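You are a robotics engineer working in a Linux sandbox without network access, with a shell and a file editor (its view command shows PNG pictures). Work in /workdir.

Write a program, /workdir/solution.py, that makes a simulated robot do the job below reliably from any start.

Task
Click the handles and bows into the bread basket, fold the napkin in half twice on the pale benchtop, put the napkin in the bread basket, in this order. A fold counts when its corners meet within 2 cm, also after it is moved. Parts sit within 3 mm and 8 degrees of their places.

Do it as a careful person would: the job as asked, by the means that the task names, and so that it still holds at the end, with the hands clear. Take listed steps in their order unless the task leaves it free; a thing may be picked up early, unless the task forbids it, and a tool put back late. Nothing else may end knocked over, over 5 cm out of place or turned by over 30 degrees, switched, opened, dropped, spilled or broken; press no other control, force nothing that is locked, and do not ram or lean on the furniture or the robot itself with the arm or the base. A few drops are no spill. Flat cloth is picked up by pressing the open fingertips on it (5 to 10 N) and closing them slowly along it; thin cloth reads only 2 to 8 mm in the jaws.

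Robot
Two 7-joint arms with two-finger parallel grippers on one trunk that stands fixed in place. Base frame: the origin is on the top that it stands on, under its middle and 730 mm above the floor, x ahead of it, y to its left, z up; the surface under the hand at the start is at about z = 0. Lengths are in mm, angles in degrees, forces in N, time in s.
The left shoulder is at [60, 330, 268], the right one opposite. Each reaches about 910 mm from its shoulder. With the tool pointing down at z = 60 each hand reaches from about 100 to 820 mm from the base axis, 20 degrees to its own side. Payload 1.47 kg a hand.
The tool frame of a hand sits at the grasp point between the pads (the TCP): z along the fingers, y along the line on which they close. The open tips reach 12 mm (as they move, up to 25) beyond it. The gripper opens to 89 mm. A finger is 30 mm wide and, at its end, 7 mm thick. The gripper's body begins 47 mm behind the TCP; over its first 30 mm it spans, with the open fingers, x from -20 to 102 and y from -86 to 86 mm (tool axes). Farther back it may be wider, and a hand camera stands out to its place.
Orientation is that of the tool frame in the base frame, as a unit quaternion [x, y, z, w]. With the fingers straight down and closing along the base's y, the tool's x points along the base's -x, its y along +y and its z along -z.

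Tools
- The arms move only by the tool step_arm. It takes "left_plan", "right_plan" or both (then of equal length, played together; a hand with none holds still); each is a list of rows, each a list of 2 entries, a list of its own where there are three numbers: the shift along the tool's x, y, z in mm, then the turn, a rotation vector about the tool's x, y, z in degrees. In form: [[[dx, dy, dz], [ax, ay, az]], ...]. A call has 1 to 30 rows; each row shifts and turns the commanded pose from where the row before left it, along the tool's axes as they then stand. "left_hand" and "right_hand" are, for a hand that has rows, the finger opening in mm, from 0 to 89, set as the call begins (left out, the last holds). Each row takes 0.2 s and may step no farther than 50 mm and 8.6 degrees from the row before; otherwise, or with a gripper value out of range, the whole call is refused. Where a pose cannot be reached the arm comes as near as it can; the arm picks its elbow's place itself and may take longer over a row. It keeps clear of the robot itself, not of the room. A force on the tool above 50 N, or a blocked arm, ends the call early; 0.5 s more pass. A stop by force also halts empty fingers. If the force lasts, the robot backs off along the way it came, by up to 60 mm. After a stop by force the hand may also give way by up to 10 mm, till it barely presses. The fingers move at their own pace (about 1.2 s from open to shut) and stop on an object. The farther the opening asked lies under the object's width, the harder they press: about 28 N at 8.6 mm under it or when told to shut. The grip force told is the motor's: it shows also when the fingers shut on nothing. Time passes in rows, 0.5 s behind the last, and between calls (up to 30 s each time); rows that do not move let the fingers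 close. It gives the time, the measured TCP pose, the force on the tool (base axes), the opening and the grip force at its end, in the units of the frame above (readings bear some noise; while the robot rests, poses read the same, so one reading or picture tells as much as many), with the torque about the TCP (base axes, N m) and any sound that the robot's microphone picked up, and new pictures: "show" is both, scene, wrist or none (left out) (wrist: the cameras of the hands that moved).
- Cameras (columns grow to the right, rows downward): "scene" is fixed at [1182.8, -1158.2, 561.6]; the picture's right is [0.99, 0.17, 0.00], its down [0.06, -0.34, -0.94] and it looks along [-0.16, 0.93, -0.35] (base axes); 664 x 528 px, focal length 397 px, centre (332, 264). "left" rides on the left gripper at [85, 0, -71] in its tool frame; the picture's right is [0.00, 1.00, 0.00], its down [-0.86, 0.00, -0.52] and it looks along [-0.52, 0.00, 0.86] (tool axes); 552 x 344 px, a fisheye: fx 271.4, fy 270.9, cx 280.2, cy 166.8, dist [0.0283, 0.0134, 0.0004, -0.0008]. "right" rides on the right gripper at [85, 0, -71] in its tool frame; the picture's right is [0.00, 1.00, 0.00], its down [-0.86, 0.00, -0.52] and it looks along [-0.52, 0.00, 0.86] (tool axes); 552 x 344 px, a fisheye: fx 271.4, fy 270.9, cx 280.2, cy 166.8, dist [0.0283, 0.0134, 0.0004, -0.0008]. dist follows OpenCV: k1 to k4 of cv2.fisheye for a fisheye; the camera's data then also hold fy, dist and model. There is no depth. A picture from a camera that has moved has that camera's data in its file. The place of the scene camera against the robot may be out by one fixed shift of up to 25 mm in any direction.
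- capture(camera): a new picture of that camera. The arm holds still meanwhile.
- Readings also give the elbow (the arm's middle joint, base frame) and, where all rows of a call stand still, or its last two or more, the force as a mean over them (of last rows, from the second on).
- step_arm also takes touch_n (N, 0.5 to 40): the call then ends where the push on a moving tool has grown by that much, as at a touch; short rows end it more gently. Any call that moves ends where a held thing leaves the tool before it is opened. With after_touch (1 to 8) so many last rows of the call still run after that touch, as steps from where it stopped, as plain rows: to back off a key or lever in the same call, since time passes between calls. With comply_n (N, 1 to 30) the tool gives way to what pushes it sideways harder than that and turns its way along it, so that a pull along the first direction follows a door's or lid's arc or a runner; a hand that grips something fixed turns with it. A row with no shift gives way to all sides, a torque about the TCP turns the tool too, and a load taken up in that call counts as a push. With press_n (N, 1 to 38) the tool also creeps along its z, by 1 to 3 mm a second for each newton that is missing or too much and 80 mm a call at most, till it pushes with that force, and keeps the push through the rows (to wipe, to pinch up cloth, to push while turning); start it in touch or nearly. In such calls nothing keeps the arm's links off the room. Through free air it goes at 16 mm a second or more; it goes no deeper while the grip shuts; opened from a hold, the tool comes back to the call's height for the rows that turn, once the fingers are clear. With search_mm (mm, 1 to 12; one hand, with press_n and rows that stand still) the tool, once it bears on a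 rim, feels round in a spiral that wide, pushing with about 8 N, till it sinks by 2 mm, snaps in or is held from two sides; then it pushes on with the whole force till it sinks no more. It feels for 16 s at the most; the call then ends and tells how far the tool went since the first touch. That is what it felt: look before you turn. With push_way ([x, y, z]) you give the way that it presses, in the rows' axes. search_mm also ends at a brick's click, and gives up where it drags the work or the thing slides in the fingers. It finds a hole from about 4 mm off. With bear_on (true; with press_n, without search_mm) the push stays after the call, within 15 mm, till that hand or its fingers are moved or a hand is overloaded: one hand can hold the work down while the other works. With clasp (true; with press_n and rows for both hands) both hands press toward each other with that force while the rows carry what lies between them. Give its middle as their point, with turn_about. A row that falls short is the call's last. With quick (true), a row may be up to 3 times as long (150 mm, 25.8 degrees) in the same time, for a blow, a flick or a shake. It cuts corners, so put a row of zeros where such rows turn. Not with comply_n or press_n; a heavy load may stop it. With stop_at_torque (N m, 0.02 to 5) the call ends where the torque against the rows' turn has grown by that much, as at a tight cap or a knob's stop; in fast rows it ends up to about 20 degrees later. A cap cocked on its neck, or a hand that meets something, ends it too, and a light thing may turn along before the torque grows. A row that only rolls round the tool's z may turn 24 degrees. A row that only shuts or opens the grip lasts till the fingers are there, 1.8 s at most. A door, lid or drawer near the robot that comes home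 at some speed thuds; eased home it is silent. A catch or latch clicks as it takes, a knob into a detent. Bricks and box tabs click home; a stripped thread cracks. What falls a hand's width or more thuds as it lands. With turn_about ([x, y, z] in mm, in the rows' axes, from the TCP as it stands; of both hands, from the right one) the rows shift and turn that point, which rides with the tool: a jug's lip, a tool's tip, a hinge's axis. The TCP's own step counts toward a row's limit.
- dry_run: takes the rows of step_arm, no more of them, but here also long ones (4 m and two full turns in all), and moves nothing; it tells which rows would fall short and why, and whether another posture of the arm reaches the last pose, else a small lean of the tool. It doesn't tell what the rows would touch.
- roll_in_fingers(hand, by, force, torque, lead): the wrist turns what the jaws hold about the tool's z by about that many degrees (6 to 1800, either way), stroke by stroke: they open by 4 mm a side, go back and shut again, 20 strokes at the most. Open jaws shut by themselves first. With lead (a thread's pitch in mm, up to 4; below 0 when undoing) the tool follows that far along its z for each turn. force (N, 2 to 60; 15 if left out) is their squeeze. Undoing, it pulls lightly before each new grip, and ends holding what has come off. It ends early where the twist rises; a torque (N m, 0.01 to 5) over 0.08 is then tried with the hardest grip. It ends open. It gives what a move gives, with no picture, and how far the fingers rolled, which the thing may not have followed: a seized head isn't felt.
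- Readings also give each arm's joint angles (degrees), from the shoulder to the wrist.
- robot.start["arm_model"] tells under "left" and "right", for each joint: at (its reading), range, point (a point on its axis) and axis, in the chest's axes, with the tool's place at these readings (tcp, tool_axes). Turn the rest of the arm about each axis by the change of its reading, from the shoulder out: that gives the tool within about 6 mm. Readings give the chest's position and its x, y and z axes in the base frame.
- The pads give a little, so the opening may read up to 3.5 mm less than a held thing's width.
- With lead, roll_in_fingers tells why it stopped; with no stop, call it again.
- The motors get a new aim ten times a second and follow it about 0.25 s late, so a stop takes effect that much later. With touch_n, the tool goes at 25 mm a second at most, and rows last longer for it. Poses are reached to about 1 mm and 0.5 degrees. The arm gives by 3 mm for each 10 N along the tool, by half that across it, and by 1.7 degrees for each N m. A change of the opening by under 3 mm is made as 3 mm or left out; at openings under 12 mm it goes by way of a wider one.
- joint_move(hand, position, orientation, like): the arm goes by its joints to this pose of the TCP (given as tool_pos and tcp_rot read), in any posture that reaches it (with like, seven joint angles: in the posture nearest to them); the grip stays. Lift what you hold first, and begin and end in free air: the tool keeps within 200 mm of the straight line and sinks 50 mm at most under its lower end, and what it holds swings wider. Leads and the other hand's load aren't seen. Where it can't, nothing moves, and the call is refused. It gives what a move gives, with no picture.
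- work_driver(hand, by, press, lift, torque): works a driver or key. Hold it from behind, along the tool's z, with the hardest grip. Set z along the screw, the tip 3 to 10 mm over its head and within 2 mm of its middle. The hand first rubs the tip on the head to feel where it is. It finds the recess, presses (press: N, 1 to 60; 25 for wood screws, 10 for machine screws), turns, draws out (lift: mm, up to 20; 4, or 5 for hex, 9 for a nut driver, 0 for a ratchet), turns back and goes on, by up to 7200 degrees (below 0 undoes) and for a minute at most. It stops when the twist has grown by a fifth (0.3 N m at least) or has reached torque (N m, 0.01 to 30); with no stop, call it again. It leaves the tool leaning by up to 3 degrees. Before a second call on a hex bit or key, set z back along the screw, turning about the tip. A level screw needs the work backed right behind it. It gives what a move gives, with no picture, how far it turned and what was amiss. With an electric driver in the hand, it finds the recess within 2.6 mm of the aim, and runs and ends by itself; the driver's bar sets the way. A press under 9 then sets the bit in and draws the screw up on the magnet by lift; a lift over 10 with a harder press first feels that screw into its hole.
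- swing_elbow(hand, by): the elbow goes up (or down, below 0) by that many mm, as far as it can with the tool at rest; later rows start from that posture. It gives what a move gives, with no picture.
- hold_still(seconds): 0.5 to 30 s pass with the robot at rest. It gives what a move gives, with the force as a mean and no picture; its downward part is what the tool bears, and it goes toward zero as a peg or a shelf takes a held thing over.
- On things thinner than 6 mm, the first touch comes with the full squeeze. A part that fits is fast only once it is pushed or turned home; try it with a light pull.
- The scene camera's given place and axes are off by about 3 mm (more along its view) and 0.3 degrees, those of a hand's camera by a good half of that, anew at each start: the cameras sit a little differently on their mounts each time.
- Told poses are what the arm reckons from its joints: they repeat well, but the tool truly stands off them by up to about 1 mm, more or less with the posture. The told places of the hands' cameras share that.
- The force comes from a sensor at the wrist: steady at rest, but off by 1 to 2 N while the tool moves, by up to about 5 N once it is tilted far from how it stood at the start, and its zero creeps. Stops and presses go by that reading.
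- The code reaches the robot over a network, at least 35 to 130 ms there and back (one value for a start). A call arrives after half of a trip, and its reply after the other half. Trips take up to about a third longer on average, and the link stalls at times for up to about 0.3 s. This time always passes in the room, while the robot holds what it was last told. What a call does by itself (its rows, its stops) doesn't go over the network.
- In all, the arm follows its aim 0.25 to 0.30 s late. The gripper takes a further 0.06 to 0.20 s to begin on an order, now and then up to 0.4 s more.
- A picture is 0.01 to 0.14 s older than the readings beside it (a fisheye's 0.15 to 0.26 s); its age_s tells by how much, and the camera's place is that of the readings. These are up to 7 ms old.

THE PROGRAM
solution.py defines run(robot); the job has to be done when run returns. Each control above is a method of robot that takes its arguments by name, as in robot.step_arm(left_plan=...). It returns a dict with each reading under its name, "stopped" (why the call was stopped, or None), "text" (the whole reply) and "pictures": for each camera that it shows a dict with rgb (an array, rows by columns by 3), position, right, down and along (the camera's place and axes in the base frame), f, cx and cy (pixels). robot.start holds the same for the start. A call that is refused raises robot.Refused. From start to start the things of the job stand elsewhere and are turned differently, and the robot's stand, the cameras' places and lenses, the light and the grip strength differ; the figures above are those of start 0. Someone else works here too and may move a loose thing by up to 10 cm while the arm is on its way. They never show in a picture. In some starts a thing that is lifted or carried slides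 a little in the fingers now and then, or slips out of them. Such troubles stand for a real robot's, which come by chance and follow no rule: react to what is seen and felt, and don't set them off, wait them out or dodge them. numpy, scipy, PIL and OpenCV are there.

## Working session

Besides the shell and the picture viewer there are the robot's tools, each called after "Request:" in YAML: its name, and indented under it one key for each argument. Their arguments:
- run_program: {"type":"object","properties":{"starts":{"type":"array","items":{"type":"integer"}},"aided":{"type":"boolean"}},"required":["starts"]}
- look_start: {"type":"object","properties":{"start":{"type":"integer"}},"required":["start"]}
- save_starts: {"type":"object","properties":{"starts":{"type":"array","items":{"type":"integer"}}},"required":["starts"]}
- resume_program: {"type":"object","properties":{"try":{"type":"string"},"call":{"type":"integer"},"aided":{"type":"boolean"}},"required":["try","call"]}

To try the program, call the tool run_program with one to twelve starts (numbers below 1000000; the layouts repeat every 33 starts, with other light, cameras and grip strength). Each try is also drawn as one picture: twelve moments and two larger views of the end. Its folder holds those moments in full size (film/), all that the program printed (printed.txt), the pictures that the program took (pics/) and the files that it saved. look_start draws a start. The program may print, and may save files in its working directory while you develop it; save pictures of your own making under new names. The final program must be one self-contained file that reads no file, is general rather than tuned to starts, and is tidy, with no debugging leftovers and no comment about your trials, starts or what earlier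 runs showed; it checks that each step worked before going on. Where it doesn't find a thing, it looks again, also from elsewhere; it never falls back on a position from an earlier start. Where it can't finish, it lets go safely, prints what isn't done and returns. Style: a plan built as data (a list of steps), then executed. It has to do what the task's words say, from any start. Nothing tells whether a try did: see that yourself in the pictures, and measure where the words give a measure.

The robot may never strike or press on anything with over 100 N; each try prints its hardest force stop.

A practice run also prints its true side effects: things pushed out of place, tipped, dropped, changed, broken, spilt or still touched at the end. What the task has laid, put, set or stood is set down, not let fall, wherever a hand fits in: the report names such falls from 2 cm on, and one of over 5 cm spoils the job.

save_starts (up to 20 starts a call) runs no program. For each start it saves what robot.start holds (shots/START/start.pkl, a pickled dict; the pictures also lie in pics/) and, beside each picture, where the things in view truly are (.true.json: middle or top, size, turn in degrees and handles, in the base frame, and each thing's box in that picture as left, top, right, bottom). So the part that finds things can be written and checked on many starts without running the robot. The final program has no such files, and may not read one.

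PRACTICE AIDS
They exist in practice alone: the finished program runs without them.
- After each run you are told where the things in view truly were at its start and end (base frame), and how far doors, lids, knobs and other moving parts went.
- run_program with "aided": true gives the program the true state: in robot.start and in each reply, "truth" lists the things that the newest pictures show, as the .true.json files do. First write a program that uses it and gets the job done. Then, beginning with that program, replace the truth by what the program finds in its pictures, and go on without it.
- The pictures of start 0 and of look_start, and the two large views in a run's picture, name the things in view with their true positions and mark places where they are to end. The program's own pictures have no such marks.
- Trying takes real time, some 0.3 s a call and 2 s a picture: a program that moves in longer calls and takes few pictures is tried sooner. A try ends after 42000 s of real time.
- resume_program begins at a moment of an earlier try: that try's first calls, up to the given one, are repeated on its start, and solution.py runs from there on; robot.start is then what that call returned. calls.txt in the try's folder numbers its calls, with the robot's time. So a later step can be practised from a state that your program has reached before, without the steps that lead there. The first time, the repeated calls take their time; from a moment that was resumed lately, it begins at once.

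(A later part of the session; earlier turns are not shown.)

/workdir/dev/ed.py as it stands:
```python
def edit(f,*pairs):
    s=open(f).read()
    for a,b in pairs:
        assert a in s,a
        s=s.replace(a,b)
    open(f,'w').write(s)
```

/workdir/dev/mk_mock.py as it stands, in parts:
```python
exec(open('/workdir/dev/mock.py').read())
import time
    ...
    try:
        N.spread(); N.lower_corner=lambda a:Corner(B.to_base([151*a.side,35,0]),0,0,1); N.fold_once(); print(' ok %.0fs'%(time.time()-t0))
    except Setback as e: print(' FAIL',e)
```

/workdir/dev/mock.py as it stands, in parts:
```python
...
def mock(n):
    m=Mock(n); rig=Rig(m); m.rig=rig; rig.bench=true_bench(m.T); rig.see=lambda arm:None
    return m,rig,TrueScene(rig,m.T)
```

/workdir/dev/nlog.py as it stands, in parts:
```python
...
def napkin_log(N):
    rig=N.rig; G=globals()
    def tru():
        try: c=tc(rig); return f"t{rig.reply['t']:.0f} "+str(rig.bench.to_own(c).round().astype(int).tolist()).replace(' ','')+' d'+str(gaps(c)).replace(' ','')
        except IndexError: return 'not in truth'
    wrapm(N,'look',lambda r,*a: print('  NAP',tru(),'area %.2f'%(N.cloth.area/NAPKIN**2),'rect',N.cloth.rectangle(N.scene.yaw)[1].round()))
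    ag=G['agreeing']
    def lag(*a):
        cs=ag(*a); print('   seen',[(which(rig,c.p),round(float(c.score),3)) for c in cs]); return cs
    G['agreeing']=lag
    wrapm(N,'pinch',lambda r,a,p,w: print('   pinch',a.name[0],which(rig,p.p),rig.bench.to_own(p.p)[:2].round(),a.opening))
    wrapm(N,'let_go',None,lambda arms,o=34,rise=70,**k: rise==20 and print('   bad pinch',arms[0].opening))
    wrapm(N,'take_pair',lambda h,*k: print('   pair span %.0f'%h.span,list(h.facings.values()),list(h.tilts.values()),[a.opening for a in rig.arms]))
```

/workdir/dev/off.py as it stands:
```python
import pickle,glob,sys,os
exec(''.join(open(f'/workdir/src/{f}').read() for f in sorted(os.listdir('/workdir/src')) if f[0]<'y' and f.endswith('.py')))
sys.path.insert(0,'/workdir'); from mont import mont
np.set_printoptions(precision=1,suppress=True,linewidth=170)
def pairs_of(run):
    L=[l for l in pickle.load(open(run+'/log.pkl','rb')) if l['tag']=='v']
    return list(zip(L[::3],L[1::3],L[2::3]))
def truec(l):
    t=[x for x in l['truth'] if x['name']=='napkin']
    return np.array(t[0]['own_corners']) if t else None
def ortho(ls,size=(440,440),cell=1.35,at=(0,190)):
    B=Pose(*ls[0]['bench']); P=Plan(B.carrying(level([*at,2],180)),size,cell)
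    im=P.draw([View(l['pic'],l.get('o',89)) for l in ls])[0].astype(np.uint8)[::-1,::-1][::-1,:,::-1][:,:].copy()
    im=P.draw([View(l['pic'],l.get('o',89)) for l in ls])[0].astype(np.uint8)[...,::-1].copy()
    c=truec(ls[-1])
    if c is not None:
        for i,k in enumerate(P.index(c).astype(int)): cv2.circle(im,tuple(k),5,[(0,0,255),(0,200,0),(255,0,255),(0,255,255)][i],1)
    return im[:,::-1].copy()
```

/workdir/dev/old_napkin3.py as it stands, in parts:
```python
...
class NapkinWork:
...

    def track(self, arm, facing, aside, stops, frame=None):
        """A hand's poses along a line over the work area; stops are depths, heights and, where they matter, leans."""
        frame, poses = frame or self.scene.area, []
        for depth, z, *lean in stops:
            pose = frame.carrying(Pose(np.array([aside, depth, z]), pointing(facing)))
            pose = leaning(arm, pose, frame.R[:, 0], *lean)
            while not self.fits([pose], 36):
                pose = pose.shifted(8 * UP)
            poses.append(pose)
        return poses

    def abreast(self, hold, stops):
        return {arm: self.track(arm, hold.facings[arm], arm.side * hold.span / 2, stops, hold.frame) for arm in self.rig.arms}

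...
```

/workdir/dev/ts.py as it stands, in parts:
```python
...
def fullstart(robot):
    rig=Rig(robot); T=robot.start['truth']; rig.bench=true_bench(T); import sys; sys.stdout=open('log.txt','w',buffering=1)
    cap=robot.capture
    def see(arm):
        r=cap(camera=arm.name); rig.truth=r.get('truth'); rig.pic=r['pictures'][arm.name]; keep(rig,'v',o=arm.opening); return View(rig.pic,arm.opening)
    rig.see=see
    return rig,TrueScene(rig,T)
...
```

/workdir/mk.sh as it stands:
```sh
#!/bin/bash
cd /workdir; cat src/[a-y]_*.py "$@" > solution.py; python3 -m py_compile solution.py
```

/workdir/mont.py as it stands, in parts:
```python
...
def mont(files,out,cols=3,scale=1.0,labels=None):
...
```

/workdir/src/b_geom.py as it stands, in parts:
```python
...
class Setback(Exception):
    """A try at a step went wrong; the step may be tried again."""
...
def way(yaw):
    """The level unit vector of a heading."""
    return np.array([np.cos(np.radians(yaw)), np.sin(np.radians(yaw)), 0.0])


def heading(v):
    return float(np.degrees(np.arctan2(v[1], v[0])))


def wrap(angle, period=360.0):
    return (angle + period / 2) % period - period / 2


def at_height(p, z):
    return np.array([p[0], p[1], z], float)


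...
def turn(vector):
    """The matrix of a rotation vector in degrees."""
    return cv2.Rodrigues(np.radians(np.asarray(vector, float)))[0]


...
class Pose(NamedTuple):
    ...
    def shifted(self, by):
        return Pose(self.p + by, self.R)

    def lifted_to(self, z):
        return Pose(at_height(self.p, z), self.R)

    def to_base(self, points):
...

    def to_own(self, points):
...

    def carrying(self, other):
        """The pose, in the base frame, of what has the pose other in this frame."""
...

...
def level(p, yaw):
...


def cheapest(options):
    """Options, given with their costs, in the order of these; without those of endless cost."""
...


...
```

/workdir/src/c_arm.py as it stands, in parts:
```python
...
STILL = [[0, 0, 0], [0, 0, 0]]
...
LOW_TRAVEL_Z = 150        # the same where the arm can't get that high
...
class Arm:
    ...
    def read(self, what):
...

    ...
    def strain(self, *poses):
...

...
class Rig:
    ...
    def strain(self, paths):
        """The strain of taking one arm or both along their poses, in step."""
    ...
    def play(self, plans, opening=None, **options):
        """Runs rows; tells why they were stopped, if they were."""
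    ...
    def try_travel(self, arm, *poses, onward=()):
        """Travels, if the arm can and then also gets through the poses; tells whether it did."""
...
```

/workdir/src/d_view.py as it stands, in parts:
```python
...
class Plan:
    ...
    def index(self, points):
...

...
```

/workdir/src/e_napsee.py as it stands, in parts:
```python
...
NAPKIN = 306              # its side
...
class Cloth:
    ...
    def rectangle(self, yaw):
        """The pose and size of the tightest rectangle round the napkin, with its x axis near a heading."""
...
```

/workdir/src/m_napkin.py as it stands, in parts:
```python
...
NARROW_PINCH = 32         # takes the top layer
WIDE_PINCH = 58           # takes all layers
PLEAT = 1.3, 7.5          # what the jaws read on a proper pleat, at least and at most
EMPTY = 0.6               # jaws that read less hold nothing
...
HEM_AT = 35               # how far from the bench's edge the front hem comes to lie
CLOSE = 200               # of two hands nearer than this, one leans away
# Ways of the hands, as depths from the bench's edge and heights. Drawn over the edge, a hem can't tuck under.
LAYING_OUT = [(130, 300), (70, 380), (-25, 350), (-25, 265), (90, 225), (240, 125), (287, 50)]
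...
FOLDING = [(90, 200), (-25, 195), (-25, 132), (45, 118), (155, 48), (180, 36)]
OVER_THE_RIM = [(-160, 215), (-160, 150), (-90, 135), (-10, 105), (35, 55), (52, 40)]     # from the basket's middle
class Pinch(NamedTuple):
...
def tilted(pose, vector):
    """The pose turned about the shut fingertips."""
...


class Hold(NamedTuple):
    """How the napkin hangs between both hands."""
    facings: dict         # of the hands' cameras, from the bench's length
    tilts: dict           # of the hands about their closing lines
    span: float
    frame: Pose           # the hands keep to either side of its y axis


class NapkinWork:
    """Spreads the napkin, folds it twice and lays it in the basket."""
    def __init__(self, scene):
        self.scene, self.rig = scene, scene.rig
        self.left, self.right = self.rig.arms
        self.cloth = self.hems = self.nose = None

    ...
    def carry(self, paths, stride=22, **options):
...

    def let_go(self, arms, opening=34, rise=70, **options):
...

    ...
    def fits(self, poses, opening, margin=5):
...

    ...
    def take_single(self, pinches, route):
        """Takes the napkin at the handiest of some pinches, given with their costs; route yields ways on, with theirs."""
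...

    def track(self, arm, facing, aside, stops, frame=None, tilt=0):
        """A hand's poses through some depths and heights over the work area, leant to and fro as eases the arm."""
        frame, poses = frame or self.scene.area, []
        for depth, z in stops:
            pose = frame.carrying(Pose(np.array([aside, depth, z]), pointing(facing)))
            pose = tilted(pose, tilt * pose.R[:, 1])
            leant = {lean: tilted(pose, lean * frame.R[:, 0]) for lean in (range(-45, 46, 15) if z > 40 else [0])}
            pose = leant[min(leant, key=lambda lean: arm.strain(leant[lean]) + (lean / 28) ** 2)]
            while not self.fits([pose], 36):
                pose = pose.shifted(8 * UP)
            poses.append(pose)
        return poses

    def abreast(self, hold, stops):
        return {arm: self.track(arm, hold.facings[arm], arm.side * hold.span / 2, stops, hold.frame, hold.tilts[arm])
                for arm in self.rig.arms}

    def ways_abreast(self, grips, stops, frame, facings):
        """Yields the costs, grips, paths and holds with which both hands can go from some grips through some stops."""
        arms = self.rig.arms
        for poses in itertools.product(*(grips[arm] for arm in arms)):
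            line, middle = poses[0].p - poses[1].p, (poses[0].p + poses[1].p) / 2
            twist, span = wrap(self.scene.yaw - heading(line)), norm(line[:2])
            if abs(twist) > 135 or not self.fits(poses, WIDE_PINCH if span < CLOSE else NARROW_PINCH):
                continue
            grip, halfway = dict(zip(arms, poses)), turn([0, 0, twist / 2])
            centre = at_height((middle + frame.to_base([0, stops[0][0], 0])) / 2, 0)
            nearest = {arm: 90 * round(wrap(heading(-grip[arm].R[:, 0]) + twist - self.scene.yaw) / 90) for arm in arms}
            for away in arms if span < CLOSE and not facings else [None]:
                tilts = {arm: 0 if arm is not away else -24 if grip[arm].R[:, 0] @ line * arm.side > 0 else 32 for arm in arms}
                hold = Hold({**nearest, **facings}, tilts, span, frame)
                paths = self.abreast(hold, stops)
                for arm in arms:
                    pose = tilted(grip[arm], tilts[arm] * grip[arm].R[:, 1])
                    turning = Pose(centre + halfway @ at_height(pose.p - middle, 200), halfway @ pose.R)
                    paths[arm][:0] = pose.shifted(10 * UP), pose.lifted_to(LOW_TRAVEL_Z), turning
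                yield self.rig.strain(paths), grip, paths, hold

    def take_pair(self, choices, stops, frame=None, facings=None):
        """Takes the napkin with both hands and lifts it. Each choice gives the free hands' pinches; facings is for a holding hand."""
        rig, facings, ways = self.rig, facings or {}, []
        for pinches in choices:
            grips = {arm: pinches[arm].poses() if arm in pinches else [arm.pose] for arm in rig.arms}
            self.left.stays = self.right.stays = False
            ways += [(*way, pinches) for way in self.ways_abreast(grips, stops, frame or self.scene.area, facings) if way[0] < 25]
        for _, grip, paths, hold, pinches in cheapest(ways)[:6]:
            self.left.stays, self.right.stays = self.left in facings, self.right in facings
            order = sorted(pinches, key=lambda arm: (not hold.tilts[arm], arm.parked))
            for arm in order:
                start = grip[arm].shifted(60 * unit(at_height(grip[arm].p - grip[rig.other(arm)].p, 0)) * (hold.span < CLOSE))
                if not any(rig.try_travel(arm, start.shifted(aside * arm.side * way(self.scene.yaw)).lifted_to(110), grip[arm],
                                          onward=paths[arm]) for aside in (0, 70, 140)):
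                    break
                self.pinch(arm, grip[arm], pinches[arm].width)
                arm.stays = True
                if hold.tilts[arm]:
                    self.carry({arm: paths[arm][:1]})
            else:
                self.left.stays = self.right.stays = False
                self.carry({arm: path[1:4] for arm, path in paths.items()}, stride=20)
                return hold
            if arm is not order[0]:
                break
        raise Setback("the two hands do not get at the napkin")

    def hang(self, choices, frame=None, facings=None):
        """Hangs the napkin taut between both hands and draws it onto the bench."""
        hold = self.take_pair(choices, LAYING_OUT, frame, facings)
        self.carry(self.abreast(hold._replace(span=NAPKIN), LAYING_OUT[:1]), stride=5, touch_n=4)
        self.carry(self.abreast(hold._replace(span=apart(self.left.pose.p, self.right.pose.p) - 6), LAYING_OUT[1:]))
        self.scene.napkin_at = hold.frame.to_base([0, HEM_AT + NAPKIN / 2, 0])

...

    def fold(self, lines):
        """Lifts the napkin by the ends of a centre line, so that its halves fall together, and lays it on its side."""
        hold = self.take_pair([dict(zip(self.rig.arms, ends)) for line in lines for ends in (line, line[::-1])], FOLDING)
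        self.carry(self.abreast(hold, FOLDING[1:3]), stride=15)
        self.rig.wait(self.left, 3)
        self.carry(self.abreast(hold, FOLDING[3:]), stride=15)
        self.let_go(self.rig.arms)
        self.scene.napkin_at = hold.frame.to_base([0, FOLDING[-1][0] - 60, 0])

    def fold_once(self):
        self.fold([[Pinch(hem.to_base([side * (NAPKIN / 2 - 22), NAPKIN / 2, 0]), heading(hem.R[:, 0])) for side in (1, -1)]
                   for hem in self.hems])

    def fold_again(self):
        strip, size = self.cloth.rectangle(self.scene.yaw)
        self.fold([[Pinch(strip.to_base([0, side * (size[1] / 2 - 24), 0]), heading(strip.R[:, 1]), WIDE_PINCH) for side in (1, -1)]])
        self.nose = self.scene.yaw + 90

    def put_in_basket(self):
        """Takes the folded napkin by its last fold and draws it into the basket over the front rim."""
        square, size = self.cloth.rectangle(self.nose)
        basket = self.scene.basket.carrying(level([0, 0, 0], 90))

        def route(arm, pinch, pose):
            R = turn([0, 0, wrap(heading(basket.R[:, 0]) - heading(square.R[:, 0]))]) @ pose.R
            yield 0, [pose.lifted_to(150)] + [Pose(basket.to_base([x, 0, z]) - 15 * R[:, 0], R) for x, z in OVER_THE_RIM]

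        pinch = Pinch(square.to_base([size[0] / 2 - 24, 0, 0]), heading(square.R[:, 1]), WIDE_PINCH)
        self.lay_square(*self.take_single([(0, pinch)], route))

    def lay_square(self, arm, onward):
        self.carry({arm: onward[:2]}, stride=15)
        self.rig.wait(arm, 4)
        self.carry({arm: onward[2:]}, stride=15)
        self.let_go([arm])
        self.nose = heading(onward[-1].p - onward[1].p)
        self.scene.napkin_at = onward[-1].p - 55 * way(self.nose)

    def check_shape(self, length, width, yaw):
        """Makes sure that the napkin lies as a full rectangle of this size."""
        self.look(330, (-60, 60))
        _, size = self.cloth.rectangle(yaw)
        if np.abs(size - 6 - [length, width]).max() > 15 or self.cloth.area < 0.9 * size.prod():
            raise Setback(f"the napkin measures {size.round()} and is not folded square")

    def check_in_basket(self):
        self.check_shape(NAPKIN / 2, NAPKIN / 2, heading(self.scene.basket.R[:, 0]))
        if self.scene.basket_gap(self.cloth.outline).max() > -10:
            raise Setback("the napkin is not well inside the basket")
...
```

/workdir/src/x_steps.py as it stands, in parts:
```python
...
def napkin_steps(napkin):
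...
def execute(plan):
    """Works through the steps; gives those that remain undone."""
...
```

View /tmp/m.png

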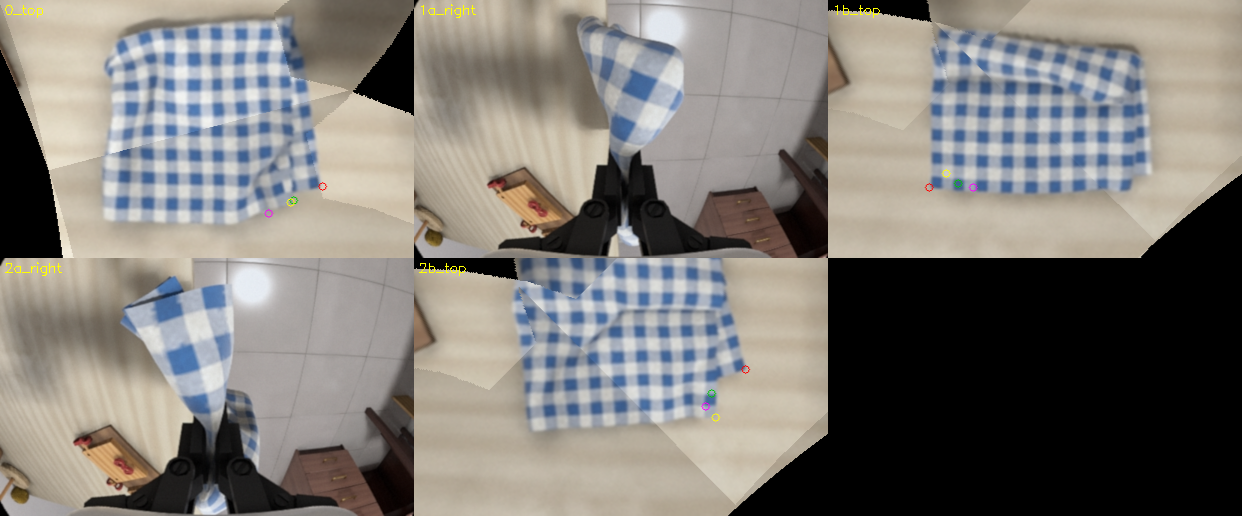

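```bash
cd /workdir && cp src/m_napkin.py dev/old_napkin4.py && python3 - <<'E'
exec(open('/workdir/dev/ed.py').read())
s=open('src/m_napkin.py').read()
a=s.index("    def fold(self, lines):"); b=s.index("    def check_shape(")
s=s[:a]+'''    def fold_once(self):
        """Lifts the napkin by the ends of a centre line, so that its halves fall together, and lays it on its side."""
        lines = [[Pinch(hem.to_base([side * (NAPKIN / 2 - 22), NAPKIN / 2, 0]), heading(hem.R[:, 0])) for side in (1, -1)]
                 for hem in self.hems]
        hold = self.take_pair([dict(zip(self.rig.arms, ends)) for line in lines for ends in (line, line[::-1])], FOLDING)
        self.lay(self.abreast(hold, FOLDING), 3)

    def fold_again(self):
        """The same with one hand, across the middle of the strip."""
        def route(arm, pinch, pose):
            for facing, (cost, aside) in itertools.product((0, 180), enumerate((30, -20, 80))):
                yield cost / 2, [pose.lifted_to(FOLDING[0][1])] + self.track(arm, facing, aside, FOLDING)

        strip, _ = self.cloth.rectangle(self.scene.yaw)
        arm, onward = self.take_single([(0, Pinch(strip.p, heading(strip.R[:, 1]), WIDE_PINCH))], route)
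        self.lay({arm: onward}, 4)

    def put_in_basket(self):
        """Takes the folded napkin by its last fold and draws it into the basket over the front rim."""
        square, size = self.cloth.rectangle(self.scene.yaw + 90)
        basket = self.scene.basket.carrying(level([0, 0, 0], 90))

        def route(arm, pinch, pose):
            R = turn([0, 0, wrap(heading(basket.R[:, 0]) - heading(square.R[:, 0]))]) @ pose.R
            yield 0, [pose.lifted_to(190)] + [Pose(basket.to_base([x, 0, z]) - 15 * R[:, 0], R) for x, z in OVER_THE_RIM]

        pinch = Pinch(square.to_base([size[0] / 2 - 27, 0, 0]), heading(square.R[:, 1]), WIDE_PINCH)
        arm, onward = self.take_single([(0, pinch)], route)
        self.lay({arm: onward}, 3)

    def lay(self, paths, pause):
        """Carries the hanging napkin along some paths, lets it come to rest after some of their poses, and lets go."""
        self.carry({arm: path[:pause] for arm, path in paths.items()}, stride=15)
        self.rig.play({arm: [STILL] * 3 for arm in paths})
        self.carry({arm: path[pause:] for arm, path in paths.items()}, stride=15)
        self.scene.napkin_at = np.mean([arm.pose.p for arm in paths], 0) - 55 * way(self.scene.yaw + 90)
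        self.let_go(list(paths))

'''+s[b:]
open('src/m_napkin.py','w').write(s)
edit('src/m_napkin.py',("PLEAT = 1.3, 7.5 ","PLEAT = 1.3, 13  "),("self.cloth = self.hems = self.nose = None","self.cloth = self.hems = None"),
("CLOSE = 200               # of two hands nearer than this, one leans away\n",""),
("    tilts: dict           # of the hands about their closing lines\n",""),
("stops, frame=None, tilt=0):","stops, frame=None):"),("            pose = tilted(pose, tilt * pose.R[:, 1])\n",""),
("stops, hold.frame, hold.tilts[arm])\n                for arm in self.rig.arms}","stops, hold.frame) for arm in self.rig.arms}"),
("not self.fits(poses, WIDE_PINCH if span < CLOSE else NARROW_PINCH)","not self.fits(poses, NARROW_PINCH)"))
s=open('src/m_napkin.py').read()
a=s.index("            for away in arms if span"); b=s.index("    def take_pair(")
s=s[:a]+'''            hold = Hold({**nearest, **facings}, span, frame)
            paths = self.abreast(hold, stops)
            for arm, pose in grip.items():
                paths[arm][:0] = pose, pose.lifted_to(LOW_TRAVEL_Z), Pose(centre + halfway @ at_height(pose.p - middle, 200), halfway @ pose.R)
            yield self.rig.strain(paths), paths, hold

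'''+s[b:]
a=s.index("        for _, grip, paths, hold, pinches in cheapest"); b=s.index("    def hang(")
s=s[:a]+'''        for _, paths, hold, pinches in cheapest(ways)[:6]:
            self.left.stays, self.right.stays = self.left in facings, self.right in facings
            order = sorted(pinches, key=lambda arm: arm.parked)
            for arm in order:
                grip = paths[arm][0]
                if not any(rig.try_travel(arm, grip.shifted(aside * arm.side * way(self.scene.yaw)).lifted_to(110), grip,
                                          onward=paths[arm]) for aside in (0, 70, 140)):
                    break
                self.pinch(arm, grip, pinches[arm].width)
                arm.stays = True
            else:
                self.left.stays = self.right.stays = False
                self.carry({arm: path[1:4] for arm, path in paths.items()}, stride=20)
                return hold
            if arm is not order[0]:
                break
        raise Setback("the two hands do not get at the napkin")

'''+s[b:]
s=s.replace("Yields the costs, grips, paths and holds","Yields the costs, paths and holds")
open('src/m_napkin.py','w').write(s)
edit('dev/nlog.py',("list(h.tilts.values()),",""))
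E
cat > dev/g4.py <<'E'
@guarded
def run(robot):
    rig,scene=fullstart(robot); N=NapkinWork(scene); napkin_log(N); plan=napkin_steps(N)
    if execute([plan[0]._replace(tries=2)]): return
    for s in plan[1:]:
        print('STEP',s.goal,rig.reply['t']); s.work()
        try: s.check()
        except Setback as e: print('  check:',e)
E
cat > /tmp/mf.py <<'E'
exec(open('/workdir/dev/mock.py').read())
import time
for n in map(int,sys.argv[1:]):
    m,rig,scene=mock(n); N=NapkinWork(scene); B=rig.bench; t0=time.time(); print(n,end='')
    class C: pass
    try:
        N.hems=[B.carrying(level([0,25,0],0))]; N.fold_once(); print(' ok',end='')
        N.cloth=C(); N.cloth.rectangle=lambda y:(B.carrying(level([0,120,0],0)),np.array([316,158])); N.fold_again(); print(' ok',B.to_own(scene.napkin_at),end='')
        N.cloth.rectangle=lambda y:(level(at_height(scene.napkin_at,0),y),np.array([158,158])); N.put_in_basket(); print(' ok %.0fs'%(time.time()-t0))
    except Setback as e: print(' FAIL',e)
E
python3 /tmp/mf.py 2 4 14 17 18 20
```

```text
2 ok ok [ 30. 125.  36.] ok 3s
4 ok ok [ 30. 125.  36.] ok 3s
14 ok ok [ 30. 125.  36.] ok 4s
17 ok ok [ 30. 125.  36.] ok 4s
18 ok ok [ 30. 125.  36.] ok 3s
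20 ok ok [ 30. 125.  36.] ok 3s
```

```bash
cd /workdir && ./mk.sh dev/dbg.py dev/ts.py dev/nlog.py dev/g4.py
```

```text
(no output)
```

Request:
run_program:
  starts: [2,4,13,14,17,18,20]
  aided: true

```text
start 2: the program ran to its end; ended at 886 s after 405 calls; force stops 0; side effects: none; picture: runs/057_start2/film.png
truly, at the start (base frame, mm): rope handle middle [731.0, -373.0, 44.0], turned 126.0 degrees; rope handle middle [701.0, -332.0, 44.0], turned 126.0 degrees; twine bow middle [543.0, -222.0, 19.0], turned 71.0 degrees; twine bow middle [664.0, -223.0, 25.0], turned 126.0 degrees; twine bow middle [607.0, -160.0, 11.0], turned -169.0 degrees; napkin middle [341.0, -247.0, 12.0], its own corners [[486.0, -210.0, 1.0], [415.0, -236.0, 1.0], [180.0, -270.0, 1.0], [381.0, -323.0, 1.0]], 30% lying open; pale benchtop top [276.0, -247.0, 0.0], turned 135.0 degrees; bread basket top [187.0, 103.0, 5.0], turned 135.0 degrees; bread basket middle [187.0, 103.0, 23.0], turned 135.0 degrees; handle board middle [666.0, -284.0, 11.0], turned 126.0 degrees
truly, at the end (base frame, mm): rope handle middle [731.0, -373.0, 44.0], turned 126.0 degrees; rope handle middle [701.0, -332.0, 44.0], turned 126.0 degrees; twine bow middle [543.0, -222.0, 19.0], turned 71.0 degrees; twine bow middle [664.0, -223.0, 25.0], turned 126.0 degrees; twine bow middle [607.0, -160.0, 11.0], turned -169.0 degrees; napkin middle [358.0, -146.0, 8.0], its own corners [[262.0, -9.0, 16.0], [423.0, -84.0, 2.0], [469.0, -327.0, 22.0], [433.0, -53.0, 12.0]], 39% lying open; pale benchtop top [276.0, -247.0, 0.0], turned 135.0 degrees; handle board middle [666.0, -284.0, 11.0], turned 126.0 degrees; wound flower pot middle [283.0, -658.0, 38.0], turned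 135.0 degrees

start 4: the program ran to its end; ended at 443 s after 230 calls; force stops 0; side effects: none; picture: runs/057_start4/film.png
truly, at the start (base frame, mm): rope handle middle [410.0, -567.0, 44.0], turned 91.0 degrees; rope handle middle [409.0, -517.0, 44.0], turned 91.0 degrees; twine bow middle [339.0, -362.0, 17.0], turned -45.0 degrees; twine bow middle [473.0, -417.0, 19.0], turned -103.0 degrees; twine bow middle [445.0, -322.0, 19.0], turned -47.0 degrees; napkin middle [241.0, -151.0, 15.0], its own corners [[370.0, -219.0, 1.0], [311.0, -204.0, 1.0], [131.0, -47.0, 1.0], [212.0, -187.0, 7.0]], 24% lying open; pale benchtop top [170.0, -120.0, 0.0], turned 90.0 degrees; bread basket top [355.0, 190.0, 5.0], turned 90.0 degrees; handle board middle [408.0, -457.0, 11.0], turned 91.0 degrees; bread basket middle [355.0, 190.0, 23.0], turned 90.0 degrees
truly, at the end (base frame, mm): rope handle middle [410.0, -567.0, 44.0], turned 91.0 degrees; rope handle middle [409.0, -517.0, 44.0], turned 91.0 degrees; twine bow middle [339.0, -362.0, 17.0], turned -45.0 degrees; twine bow middle [473.0, -417.0, 19.0], turned -103.0 degrees; twine bow middle [445.0, -322.0, 19.0], turned -47.0 degrees; napkin middle [339.0, 174.0, 10.0], its own corners [[420.0, 92.0, 6.0], [409.0, 101.0, 12.0], [410.0, 108.0, 6.0], [407.0, 104.0, 6.0]], 26% lying open; pale benchtop top [170.0, -120.0, 0.0], turned 90.0 degrees; bread basket top [355.0, 190.0, 5.0], turned 90.0 degrees; bread basket middle [355.0, 190.0, 23.0], turned 90.0 degrees

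start 13: the program ran to its end; ended at 482 s after 236 calls; force stops 0; side effects: none; picture: runs/057_start13/film.png
truly, at the start (base frame, mm): rope handle middle [762.0, -318.0, 44.0], turned 160.0 degrees; rope handle middle [714.0, -302.0, 44.0], turned 160.0 degrees; twine bow middle [643.0, -343.0, 18.0], turned 46.0 degrees; twine bow middle [622.0, -232.0, 25.0], turned 160.0 degrees; twine bow middle [538.0, -259.0, 20.0], turned -121.0 degrees; napkin middle [331.0, -230.0, 14.0], its own corners [[470.0, -168.0, 1.0], [417.0, -215.0, 1.0], [173.0, -256.0, 1.0], [355.0, -283.0, 1.0]], 26% lying open; pale benchtop top [276.0, -247.0, 0.0], turned 135.0 degrees; bread basket top [187.0, 103.0, 5.0], turned 135.0 degrees; bread basket middle [187.0, 103.0, 23.0], turned 135.0 degrees
truly, at the end (base frame, mm): rope handle middle [759.0, -320.0, 44.0], turned 166.0 degrees; rope handle middle [710.0, -308.0, 44.0], turned 166.0 degrees; twine bow middle [644.0, -354.0, 19.0], turned 43.0 degrees; twine bow middle [613.0, -246.0, 25.0], turned 165.0 degrees; twine bow middle [531.0, -281.0, 19.0], turned -116.0 degrees; napkin middle [187.0, 85.0, 13.0], its own corners [[284.0, 100.0, 7.0], [280.0, 76.0, 8.0], [302.0, 95.0, 6.0], [282.0, 73.0, 6.0]], 25% lying open; pale benchtop top [276.0, -247.0, 0.0], turned 135.0 degrees; bread basket top [187.0, 103.0, 5.0], turned 135.0 degrees; bread basket middle [187.0, 103.0, 23.0], turned 135.0 degrees

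start 14: the program ran to its end; ended at 291 s after 132 calls; force stops 0; side effects: bb cloth on the floor; picture: runs/057_start14/film.png
truly, at the start (base frame, mm): rope handle middle [344.0, -665.0, 44.0], turned 103.0 degrees; rope handle middle [332.0, -616.0, 44.0], turned 103.0 degrees; twine bow middle [238.0, -565.0, 14.0], turned -91.0 degrees; twine bow middle [249.0, -427.0, 10.0], turned -38.0 degrees; twine bow middle [326.0, -433.0, 19.0], turned 169.0 degrees; napkin middle [72.0, -180.0, 13.0], its own corners [[213.0, -233.0, 9.0], [148.0, -230.0, 1.0], [-28.0, -67.0, 1.0], [51.0, -247.0, 1.0]], 30% lying open; pale benchtop top [70.0, -220.0, 0.0], turned 90.0 degrees; bread basket top [255.0, 90.0, 5.0], turned 90.0 degrees; bread basket middle [255.0, 90.0, 23.0], turned 90.0 degrees; lantern foot middle [-215.0, -665.0, 83.0], turned 90.0 degrees; handle board middle [319.0, -558.0, 11.0], turned 103.0 degrees
truly, at the end (base frame, mm): rope handle middle [344.0, -665.0, 44.0], turned 103.0 degrees; rope handle middle [332.0, -616.0, 44.0], turned 103.0 degrees; twine bow middle [238.0, -565.0, 14.0], turned -91.0 degrees; twine bow middle [249.0, -427.0, 10.0], turned -38.0 degrees; twine bow middle [326.0, -433.0, 19.0], turned 169.0 degrees; napkin middle [748.0, -153.0, -722.0], its own corners [[915.0, -226.0, -724.0], [653.0, -181.0, -715.0], [558.0, -158.0, -720.0], [790.0, -95.0, -727.0]], 32% lying open; pale benchtop top [70.0, -220.0, 0.0], turned 90.0 degrees; bread basket top [255.0, 90.0, 5.0], turned 90.0 degrees; bread basket middle [255.0, 90.0, 23.0], turned 90.0 degrees; handle board middle [319.0, -558.0, 11.0], turned 103.0 degrees

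start 17: the program ran to its end; ended at 299 s after 165 calls; force stops 0; side effects: none; picture: runs/057_start17/film.png
truly, at the start (base frame, mm): rope handle middle [399.0, -200.0, 44.0], turned 99.0 degrees; rope handle middle [392.0, -151.0, 44.0], turned 99.0 degrees; twine bow middle [305.0, 10.0, 19.0], turned 176.0 degrees; twine bow middle [409.0, -37.0, 25.0], turned 99.0 degrees; twine bow middle [418.0, 35.0, 19.0], turned 180.0 degrees; napkin middle [253.0, 190.0, 14.0], its own corners [[396.0, 155.0, 1.0], [322.0, 159.0, 1.0], [102.0, 259.0, 1.0], [259.0, 126.0, 1.0]], 31% lying open; pale benchtop top [120.0, 230.0, 0.0], turned 90.0 degrees; bread basket top [305.0, 540.0, 5.0], turned 90.0 degrees; bread basket middle [305.0, 540.0, 23.0], turned 90.0 degrees; handle board middle [382.0, -92.0, 11.0], turned 99.0 degrees
truly, at the end (base frame, mm): rope handle middle [399.0, -200.0, 44.0], turned 99.0 degrees; rope handle middle [392.0, -151.0, 44.0], turned 99.0 degrees; twine bow middle [305.0, 10.0, 19.0], turned 176.0 degrees; twine bow middle [409.0, -37.0, 25.0], turned 99.0 degrees; twine bow middle [418.0, 35.0, 19.0], turned 180.0 degrees; napkin middle [354.0, 529.0, 22.0], its own corners [[364.0, 625.0, 7.0], [394.0, 616.0, 6.0], [430.0, 397.0, 1.0], [431.0, 547.0, 1.0]], 35% lying open; pale benchtop top [120.0, 230.0, 0.0], turned 90.0 degrees; bread basket top [305.0, 540.0, 5.0], turned 90.0 degrees; bread basket middle [305.0, 540.0, 23.0], turned 90.0 degrees

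start 18: the program ran to its end; ended at 942 s after 436 calls; force stops 0; side effects: none; picture: runs/057_start18/film.png
truly, at the start (base frame, mm): rope handle middle [329.0, -607.0, 44.0], turned 88.0 degrees; rope handle middle [331.0, -557.0, 44.0], turned 88.0 degrees; twine bow middle [326.0, -526.0, 19.0], turned 7.0 degrees; twine bow middle [378.0, -370.0, 19.0], turned 17.0 degrees; twine bow middle [310.0, -363.0, 19.0], turned 42.0 degrees; napkin middle [131.0, -168.0, 16.0], its own corners [[252.0, -235.0, 1.0], [198.0, -221.0, 1.0], [-18.0, -93.0, 1.0], [117.0, -208.0, 9.0]], 26% lying open; pale benchtop top [120.0, -170.0, 0.0], turned 90.0 degrees; bread basket top [305.0, 140.0, 5.0], turned 90.0 degrees; handle board middle [333.0, -497.0, 11.0], turned 88.0 degrees; bread basket middle [305.0, 140.0, 23.0], turned 90.0 degrees
truly, at the end (base frame, mm): rope handle middle [329.0, -607.0, 44.0], turned 88.0 degrees; rope handle middle [331.0, -557.0, 44.0], turned 88.0 degrees; twine bow middle [326.0, -526.0, 19.0], turned 7.0 degrees; twine bow middle [378.0, -370.0, 19.0], turned 17.0 degrees; napkin middle [325.0, -189.0, 5.0], its own corners [[229.0, -8.0, 7.0], [232.0, -303.0, 7.0], [437.0, -372.0, 2.0], [482.0, -79.0, 8.0]], 79% lying open; pale benchtop top [120.0, -170.0, 0.0], turned 90.0 degrees; bread basket top [305.0, 140.0, 5.0], turned 90.0 degrees; bread basket middle [305.0, 140.0, 23.0], turned 90.0 degrees; handle board middle [333.0, -497.0, 11.0], turned 88.0 degrees; wound flower pot middle [-165.0, -465.0, 38.0], turned 90.0 degrees

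start 20: the program ran to its end; ended at 727 s after 354 calls; force stops 0; side effects: none; picture: runs/057_start20/film.png
truly, at the start (base frame, mm): rope handle middle [370.0, -499.0, 44.0], turned 86.0 degrees; rope handle middle [374.0, -449.0, 44.0], turned 86.0 degrees; twine bow middle [415.0, -258.0, 16.0], turned -160.0 degrees; twine bow middle [417.0, -341.0, 25.0], turned 86.0 degrees; twine bow middle [346.0, -246.0, 10.0], turned -64.0 degrees; napkin middle [241.0, -78.0, 14.0], its own corners [[370.0, -173.0, 1.0], [303.0, -131.0, 1.0], [110.0, 34.0, 1.0], [184.0, -138.0, 1.0]], 29% lying open; pale benchtop top [120.0, -70.0, 0.0], turned 90.0 degrees; bread basket top [305.0, 240.0, 5.0], turned 90.0 degrees; bread basket middle [305.0, 240.0, 23.0], turned 90.0 degrees; handle board middle [378.0, -389.0, 11.0], turned 86.0 degrees
truly, at the end (base frame, mm): rope handle middle [371.0, -499.0, 44.0], turned 86.0 degrees; rope handle middle [374.0, -449.0, 44.0], turned 86.0 degrees; twine bow middle [405.0, -240.0, 14.0], turned -157.0 degrees; twine bow middle [417.0, -342.0, 25.0], turned 86.0 degrees; twine bow middle [392.0, -222.0, 14.0], turned -151.0 degrees; napkin middle [288.0, 223.0, 11.0], its own corners [[356.0, 148.0, 6.0], [353.0, 155.0, 7.0], [370.0, 146.0, 8.0], [354.0, 146.0, 10.0]], 25% lying open; pale benchtop top [120.0, -70.0, 0.0], turned 90.0 degrees; bread basket top [305.0, 240.0, 5.0], turned 90.0 degrees; bread basket middle [305.0, 240.0, 23.0], turned 90.0 degrees
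```

```bash
cd /workdir; for s in 4 13 20 17 14; do echo "== $s"; grep -v "seen\|^   pinch\|pair span" runs/057_start$s/log.txt | cut -c1-150; done
```

```text
== 4
  NAP t12 [[-99,200,1],[-84,259,1],[73,439,1],[-67,358,7]] d[61,294,161,239,101,162] area 0.26 rect [ 97. 285.]
  NAP t61 [[-111,60,4],[65,203,1],[96,339,26],[-30,206,3]] d[227,348,167,142,95,185] area 0.35 rect [118. 358.]
  while spreading: the two hands do not get at the napkin
  NAP t116 [[-141,218,1],[-36,101,1],[131,339,1],[-78,310,1]] d[157,298,112,291,213,211] area 0.50 rect [240. 275.]
  NAP t160 [[23,157,2],[98,338,28],[-20,213,3],[29,31,2]] d[198,71,126,174,316,188] area 0.38 rect [144. 327.]
  while spreading: the two hands do not get at the napkin
  NAP t221 [[25,61,1],[149,336,1],[-62,189,1],[-210,236,2]] d[302,155,293,257,373,155] area 0.67 rect [295. 293.]
  NAP t292 [[145,273,5],[146,30,3],[-164,36,3],[-152,296,22]] d[243,389,298,310,400,261] area 0.91 rect [313. 283.]
done: spread the napkin
STEP fold the napkin in half 291.5
  NAP t360 [[158,41,1],[150,38,7],[-161,46,7],[-157,36,1]] d[10,319,315,311,307,12] area 0.53 rect [315. 160.]
STEP fold it in half again 360.3
  NAP t401 [[-63,50,1],[-57,59,8],[-35,110,1],[-39,54,1]] d[13,66,24,56,20,56] area 0.29 rect [173. 162.]
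STEP lay it in the basket 401.1
  NAP t443 [[212,150,6],[221,161,12],[228,160,6],[224,163,6]] d[15,19,18,9,7,5] area 0.28 rect [173. 166.]
== 13
  NAP t12 [[-81,207,1],[-77,278,1],[66,479,1],[-81,370,1]] d[71,310,163,247,92,184] area 0.28 rect [109. 302.]
  NAP t66 [[-95,346,7],[-17,174,1],[96,119,2],[1,168,1]] d[189,297,202,126,19,107] area 0.31 rect [320. 113.]
  while spreading: the two hands do not get at the napkin
  NAP t138 [[-134,345,1],[54,184,1],[178,208,45],[37,206,1]] d[248,344,221,134,27,147] area 0.41 rect [345. 158.]
  NAP t184 [[-119,298,2],[21,165,21],[21,104,1],[16,171,1]] d[194,239,185,65,22,67] area 0.29 rect [244. 154.]
  while spreading: the two hands do not get at the napkin
  NAP t247 [[-70,290,4],[115,280,5],[124,87,1],[-172,104,1]] d[185,281,213,193,336,296] area 0.73 rect [297. 257.]
  NAP t314 [[-166,33,1],[142,23,1],[161,315,13],[-146,292,6]] d[308,432,260,293,394,309] area 0.96 rect [314. 294.]
done: spread the napkin
STEP fold the napkin in half 313.8
   bad pinch 0.0
  NAP t395 [[-148,52,1],[161,38,1],[188,51,1],[-124,24,1]] d[310,337,37,30,286,314] area 0.55 rect [330. 165.]
  check: the napkin measures [330. 165.] and is not folded square
STEP fold it in half again 394.6
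  NAP t438 [[-29,56,1],[-46,57,4],[-31,20,1],[-38,52,1]] d[17,36,10,40,10,33] area 0.29 rect [161. 175.]
  check: the napkin measures [161. 175.] and is not folded square
STEP lay it in the basket 438.3
  NAP t482 [[240,149,7],[226,169,8],[223,140,6],[222,169,6]] d[24,19,27,29,4,30] area 0.26 rect [159. 161.]
== 20
  NAP t12 [[-103,150,1],[-61,217,1],[104,410,1],[-68,336,1]] d[79,332,189,254,119,187] area 0.30 rect [114. 311.]
  NAP t60 [[88,344,31],[-70,182,1],[-20,90,1],[-7,141,1]] d[228,278,226,105,75,53] area 0.36 rect [133. 344.]
  while spreading: the two hands do not get at the napkin
  NAP t124 [[152,350,1],[-11,132,4],[-174,207,1],[-78,162,2]] d[272,356,297,179,73,106] area 0.50 rect [352. 198.]
  NAP t170 [[-49,209,1],[96,340,29],[70,252,2],[137,227,6]] d[197,127,187,96,122,72] area 0.29 rect [197. 209.]
  while spreading: the two hands do not get at the napkin
  NAP t231 [[37,135,6],[160,341,25],[-21,141,1],[32,257,2]] d[241,59,122,271,155,128] area 0.38 rect [236. 199.]
  NAP t277 [[-45,6,5],[-61,168,1],[92,340,28],[99,158,1]] d[163,362,209,232,160,184] area 0.42 rect [152. 364.]
   bad pinch 1.2
  while spreading: the two hands do not get at the napkin
  NAP t352 [[-110,254,1],[-106,329,27],[119,344,1],[-108,188,1]] d[79,246,66,227,143,275] area 0.35 rect [309. 147.]
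  NAP t397 [[17,303,32],[74,272,1],[-1,118,1],[-16,176,1]] d[72,188,135,171,132,60] area 0.35 rect [135. 301.]
  while spreading: the two hands do not get at the napkin
setback (spread the napkin): the napkin would not open out
  NAP t454 [[54,289,6],[80,264,1],[-123,166,3],[-54,285,1]] d[36,216,108,225,136,138] area 0.43 rect [291. 172.]
  NAP t501 [[-29,96,1],[-69,170,1],[89,345,5],[84,151,2]] d[84,276,126,236,154,194] area 0.33 rect [137. 320.]
  while spreading: the two hands do not get at the napkin
  NAP t574 [[-140,26,1],[-111,302,1],[152,342,3],[164,40,3]] d[278,430,304,266,380,302] area 0.93 rect [303. 307.]
done: spread the napkin
STEP fold the napkin in half 574.0
  NAP not in truth area 0.51 rect [316. 164.]
STEP fold it in half again 645.1
  NAP t685 [[-52,65,1],[-40,54,2],[-49,38,1],[-50,53,4]] d[16,27,13,18,10,15] area 0.27 rect [161. 162.]
STEP lay it in the basket 684.6
  NAP t727 [[218,164,6],[225,167,7],[216,150,8],[216,166,10]] d[8,14,5,19,10,16] area 0.27 rect [165. 160.]
== 17
  NAP t13 [[-75,124,1],[-71,198,1],[29,418,1],[-104,261,1]] d[74,312,140,242,71,206] area 0.32 rect [124. 297.]
  NAP t55 [[-52,229,1],[10,66,4],[102,176,5],[-100,341,5]] d[174,163,122,143,296,261] area 0.45 rect [330. 185.]
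   bad pinch 0.3
  while spreading: the two hands do not get at the napkin
  NAP t146 [[-164,47,1],[152,55,1],[113,323,1],[-156,338,1]] d[316,391,291,271,418,269] area 1.01 rect [312. 312.]
done: spread the napkin
STEP fold the napkin in half 145.8
  NAP t207 [[-153,39,5],[163,50,2],[163,51,1],[-148,44,3]] d[316,316,7,1,311,311] area 0.53 rect [316. 160.]
STEP fold it in half again 206.8
  NAP t247 [[111,50,3],[91,51,3],[82,25,4],[101,49,4]] d[20,38,10,28,10,31] area 0.28 rect [159. 177.]
  check: the napkin measures [159. 177.] and is not folded square
STEP lay it in the basket 246.8
  NAP t298 [[395,156,7],[386,126,6],[167,90,1],[317,89,1]] d[31,237,103,222,78,150] area 0.42 rect [178. 312.]
  check: the napkin measures [178. 312.] and is not folded square
== 14
  NAP t25 [[-13,257,9],[-10,322,1],[153,498,1],[-27,419,1]] d[66,293,163,240,98,197] area 0.32 rect [134. 298.]
   bad pinch 1.1
  NAP t92 [[53,271,18],[71,204,15],[18,116,1],[-44,261,14]] d[69,160,98,104,128,158] area 0.28 rect [146. 231.]
  while spreading: the two hands do not get at the napkin
  NAP t158 [[140,266,20],[-13,194,14],[-176,272,9],[18,254,1]] d[169,316,124,181,69,195] area 0.34 rect [295. 155.]
  NAP t203 [[-35,203,1],[105,333,3],[0,111,6],[-82,22,1]] d[191,99,187,246,363,121] area 0.46 rect [159. 351.]
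   bad pinch 1.1
   !! joint_move 257.6 stopped (left hand): the held thing left the tool; the commanded pose is now the measured one
  while spreading: the two hands do not get at the napkin
setback (spread the napkin): the napkin is not in view
setback (spread the napkin): the napkin is not in view
```

```bash
cd /workdir && head -22 runs/057_start13/log.txt | cut -c1-150; echo; head -10 runs/057_start17/log.txt | cut -c1-150; grep -n "def hem_end" -A14 dev/old_napkin3.py; cat dev/vb.py
```

```text
  NAP t12 [[-81,207,1],[-77,278,1],[66,479,1],[-81,370,1]] d[71,310,163,247,92,184] area 0.28 rect [109. 302.]
   seen [('c2:3', 0.987), ('c3:5', 0.924), ('c0:3', 0.897)]
   pinch r c0:27 [-72. 233.] 2.4
  NAP t66 [[-95,346,7],[-17,174,1],[96,119,2],[1,168,1]] d[189,297,202,126,19,107] area 0.31 rect [320. 113.]
   pinch l c3:42 [ 31. 138.] 3.2
   pair span 232 [0, 90] [3.2, 2.4]
   seen []
  while spreading: the two hands do not get at the napkin
  NAP t138 [[-134,345,1],[54,184,1],[178,208,45],[37,206,1]] d[248,344,221,134,27,147] area 0.41 rect [345. 158.]
   seen []
   pinch r c0:67 [-104.  285.] 2.7
  NAP t184 [[-119,298,2],[21,165,21],[21,104,1],[16,171,1]] d[194,239,185,65,22,67] area 0.29 rect [244. 154.]
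   pinch l c3:41 [ 39. 204.] 1.9
   pair span 189 [-90, 90] [1.9, 2.7]
   seen [('c3:6', 0.961), ('c1:19', 0.934)]
  while spreading: the two hands do not get at the napkin
  NAP t247 [[-70,290,4],[115,280,5],[124,87,1],[-172,104,1]] d[185,281,213,193,336,296] area 0.73 rect [297. 257.]
   seen [('c2:11', 0.946), ('c3:4', 0.94)]
   pinch l c2:22 [110. 104.] 1.9
   pinch r c3:26 [-156.  124.] 1.9
   pair span 266 [0, 0] [1.9, 1.9]
  NAP t314 [[-166,33,1],[142,23,1],[161,315,13],[-146,292,6]] d[308,432,260,293,394,309] area 0.96 rect [314. 294.]

  NAP t13 [[-75,124,1],[-71,198,1],[29,418,1],[-104,261,1]] d[74,312,140,242,71,206] area 0.32 rect [124. 297.]
   seen [('c2:4', 0.986), ('c3:2', 0.932), ('c0:2', 0.913), ('c0:65', 0.841)]
   pinch r c3:30 [-84. 284.] 2.1
  NAP t55 [[-52,229,1],[10,66,4],[102,176,5],[-100,341,5]] d[174,163,122,143,296,261] area 0.45 rect [330. 185.]
   bad pinch 0.3
   pinch l c2:35 [ 72. 192.] 2.1
   pair span 223 [90, 90] [2.1, 2.1]
   seen []
  while spreading: the two hands do not get at the napkin
  NAP t146 [[-164,47,1],[152,55,1],[113,323,1],[-156,338,1]] d[316,391,291,271,418,269] area 1.01 rect [312. 312.]
85:    def hem_end(self, holder):
86-        """The pinch at the far end of the hem that runs straight from the holding hand."""
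87-        held = holder.pose.p
88-        target = at_height(held, 0) - self.scene.area.R @ [50 * holder.side, NAPKIN - 60, 0]
89-        views = self.rig.look(target, 380, (-80, 0, 80), [self.rig.other(holder)], SPOT_SIGHT)
90-        for corner in agreeing(views, level(target, self.scene.yaw), (440, 440)):
91-            off = wrap(heading(held - corner.p) - corner.inward)
92-            if 235 < apart(corner.p, held) < 305 and abs(off + 45 * holder.side) < 25:
93-                yield corner_pinch(corner, -holder.side)
94-
95-    def lower_corner(self, arm):
96-        """The corner of the lower layer that a hand's camera sees on the bench in front of the hand."""
97-        expected = self.hold.frame.to_base([arm.side * NAPKIN / 2, HEM_AT, 0])
98-        cloth = Cloth([self.rig.see(arm)], level(expected, self.scene.yaw), (330, 220))
99-        return next((corner for corner in cloth.corners() if corner.score > 0.85 and apart(corner.p, expected) < 60
exec(open('/workdir/dev/off.py').read())
ims=[];labs=[]
for a in sys.argv[1:]:
    r,t=a.split(':'); t=float(t)
    L=[l for l in pickle.load(open('/workdir/runs/'+r+'/log.pkl','rb')) if l['tag']=='v' and t-3<l['t']<t+1]
    ims.append(ortho(L,(400,260),0.65,(0,120))); labs.append(a[4:])
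mont(ims,'/tmp/m.png',2,1,labs)
```

```bash
cd /workdir && cat > dev/vh.py <<'E'
exec(open('/workdir/dev/off.py').read())
import re
def groups(r):
    L=[l for l in pickle.load(open('/workdir/runs/'+r+'/log.pkl','rb')) if l['tag']=='v']; G=[[L[0]]]
    for l in L[1:]:
        if l['t']-G[-1][-1]['t']<3: G[-1].append(l)
        else: G.append([l])
    return G
def hemviews(r):
    ts=[float(x) for x in re.findall(r'NAP t(\d+)',open(f'/workdir/runs/{r}/log.txt').read())]; G=groups(r)
    return [g for p,g in zip(G,G[1:]) if len(g)==3 and len(p)==2 and min(abs(g[-1]['t']-t) for t in ts)>2 and 15<g[0]['t']-p[-1]['t']<60]
if __name__=='__main__':
  ims=[];labs=[]
  for r in sys.argv[1:]:
    for g in hemviews(r)[:4]:
        ims.append(ortho(g,(440,440),1.4)); labs.append(f'{r[9:]} t{g[-1]["t"]:.0f}')
  mont(ims[:16],'/tmp/m.png',4,1,labs)
E
python3 dev/vh.py 057_start13 057_start17 057_start4 057_start20 057_start2 057_start18
```

```text
(no output)
```

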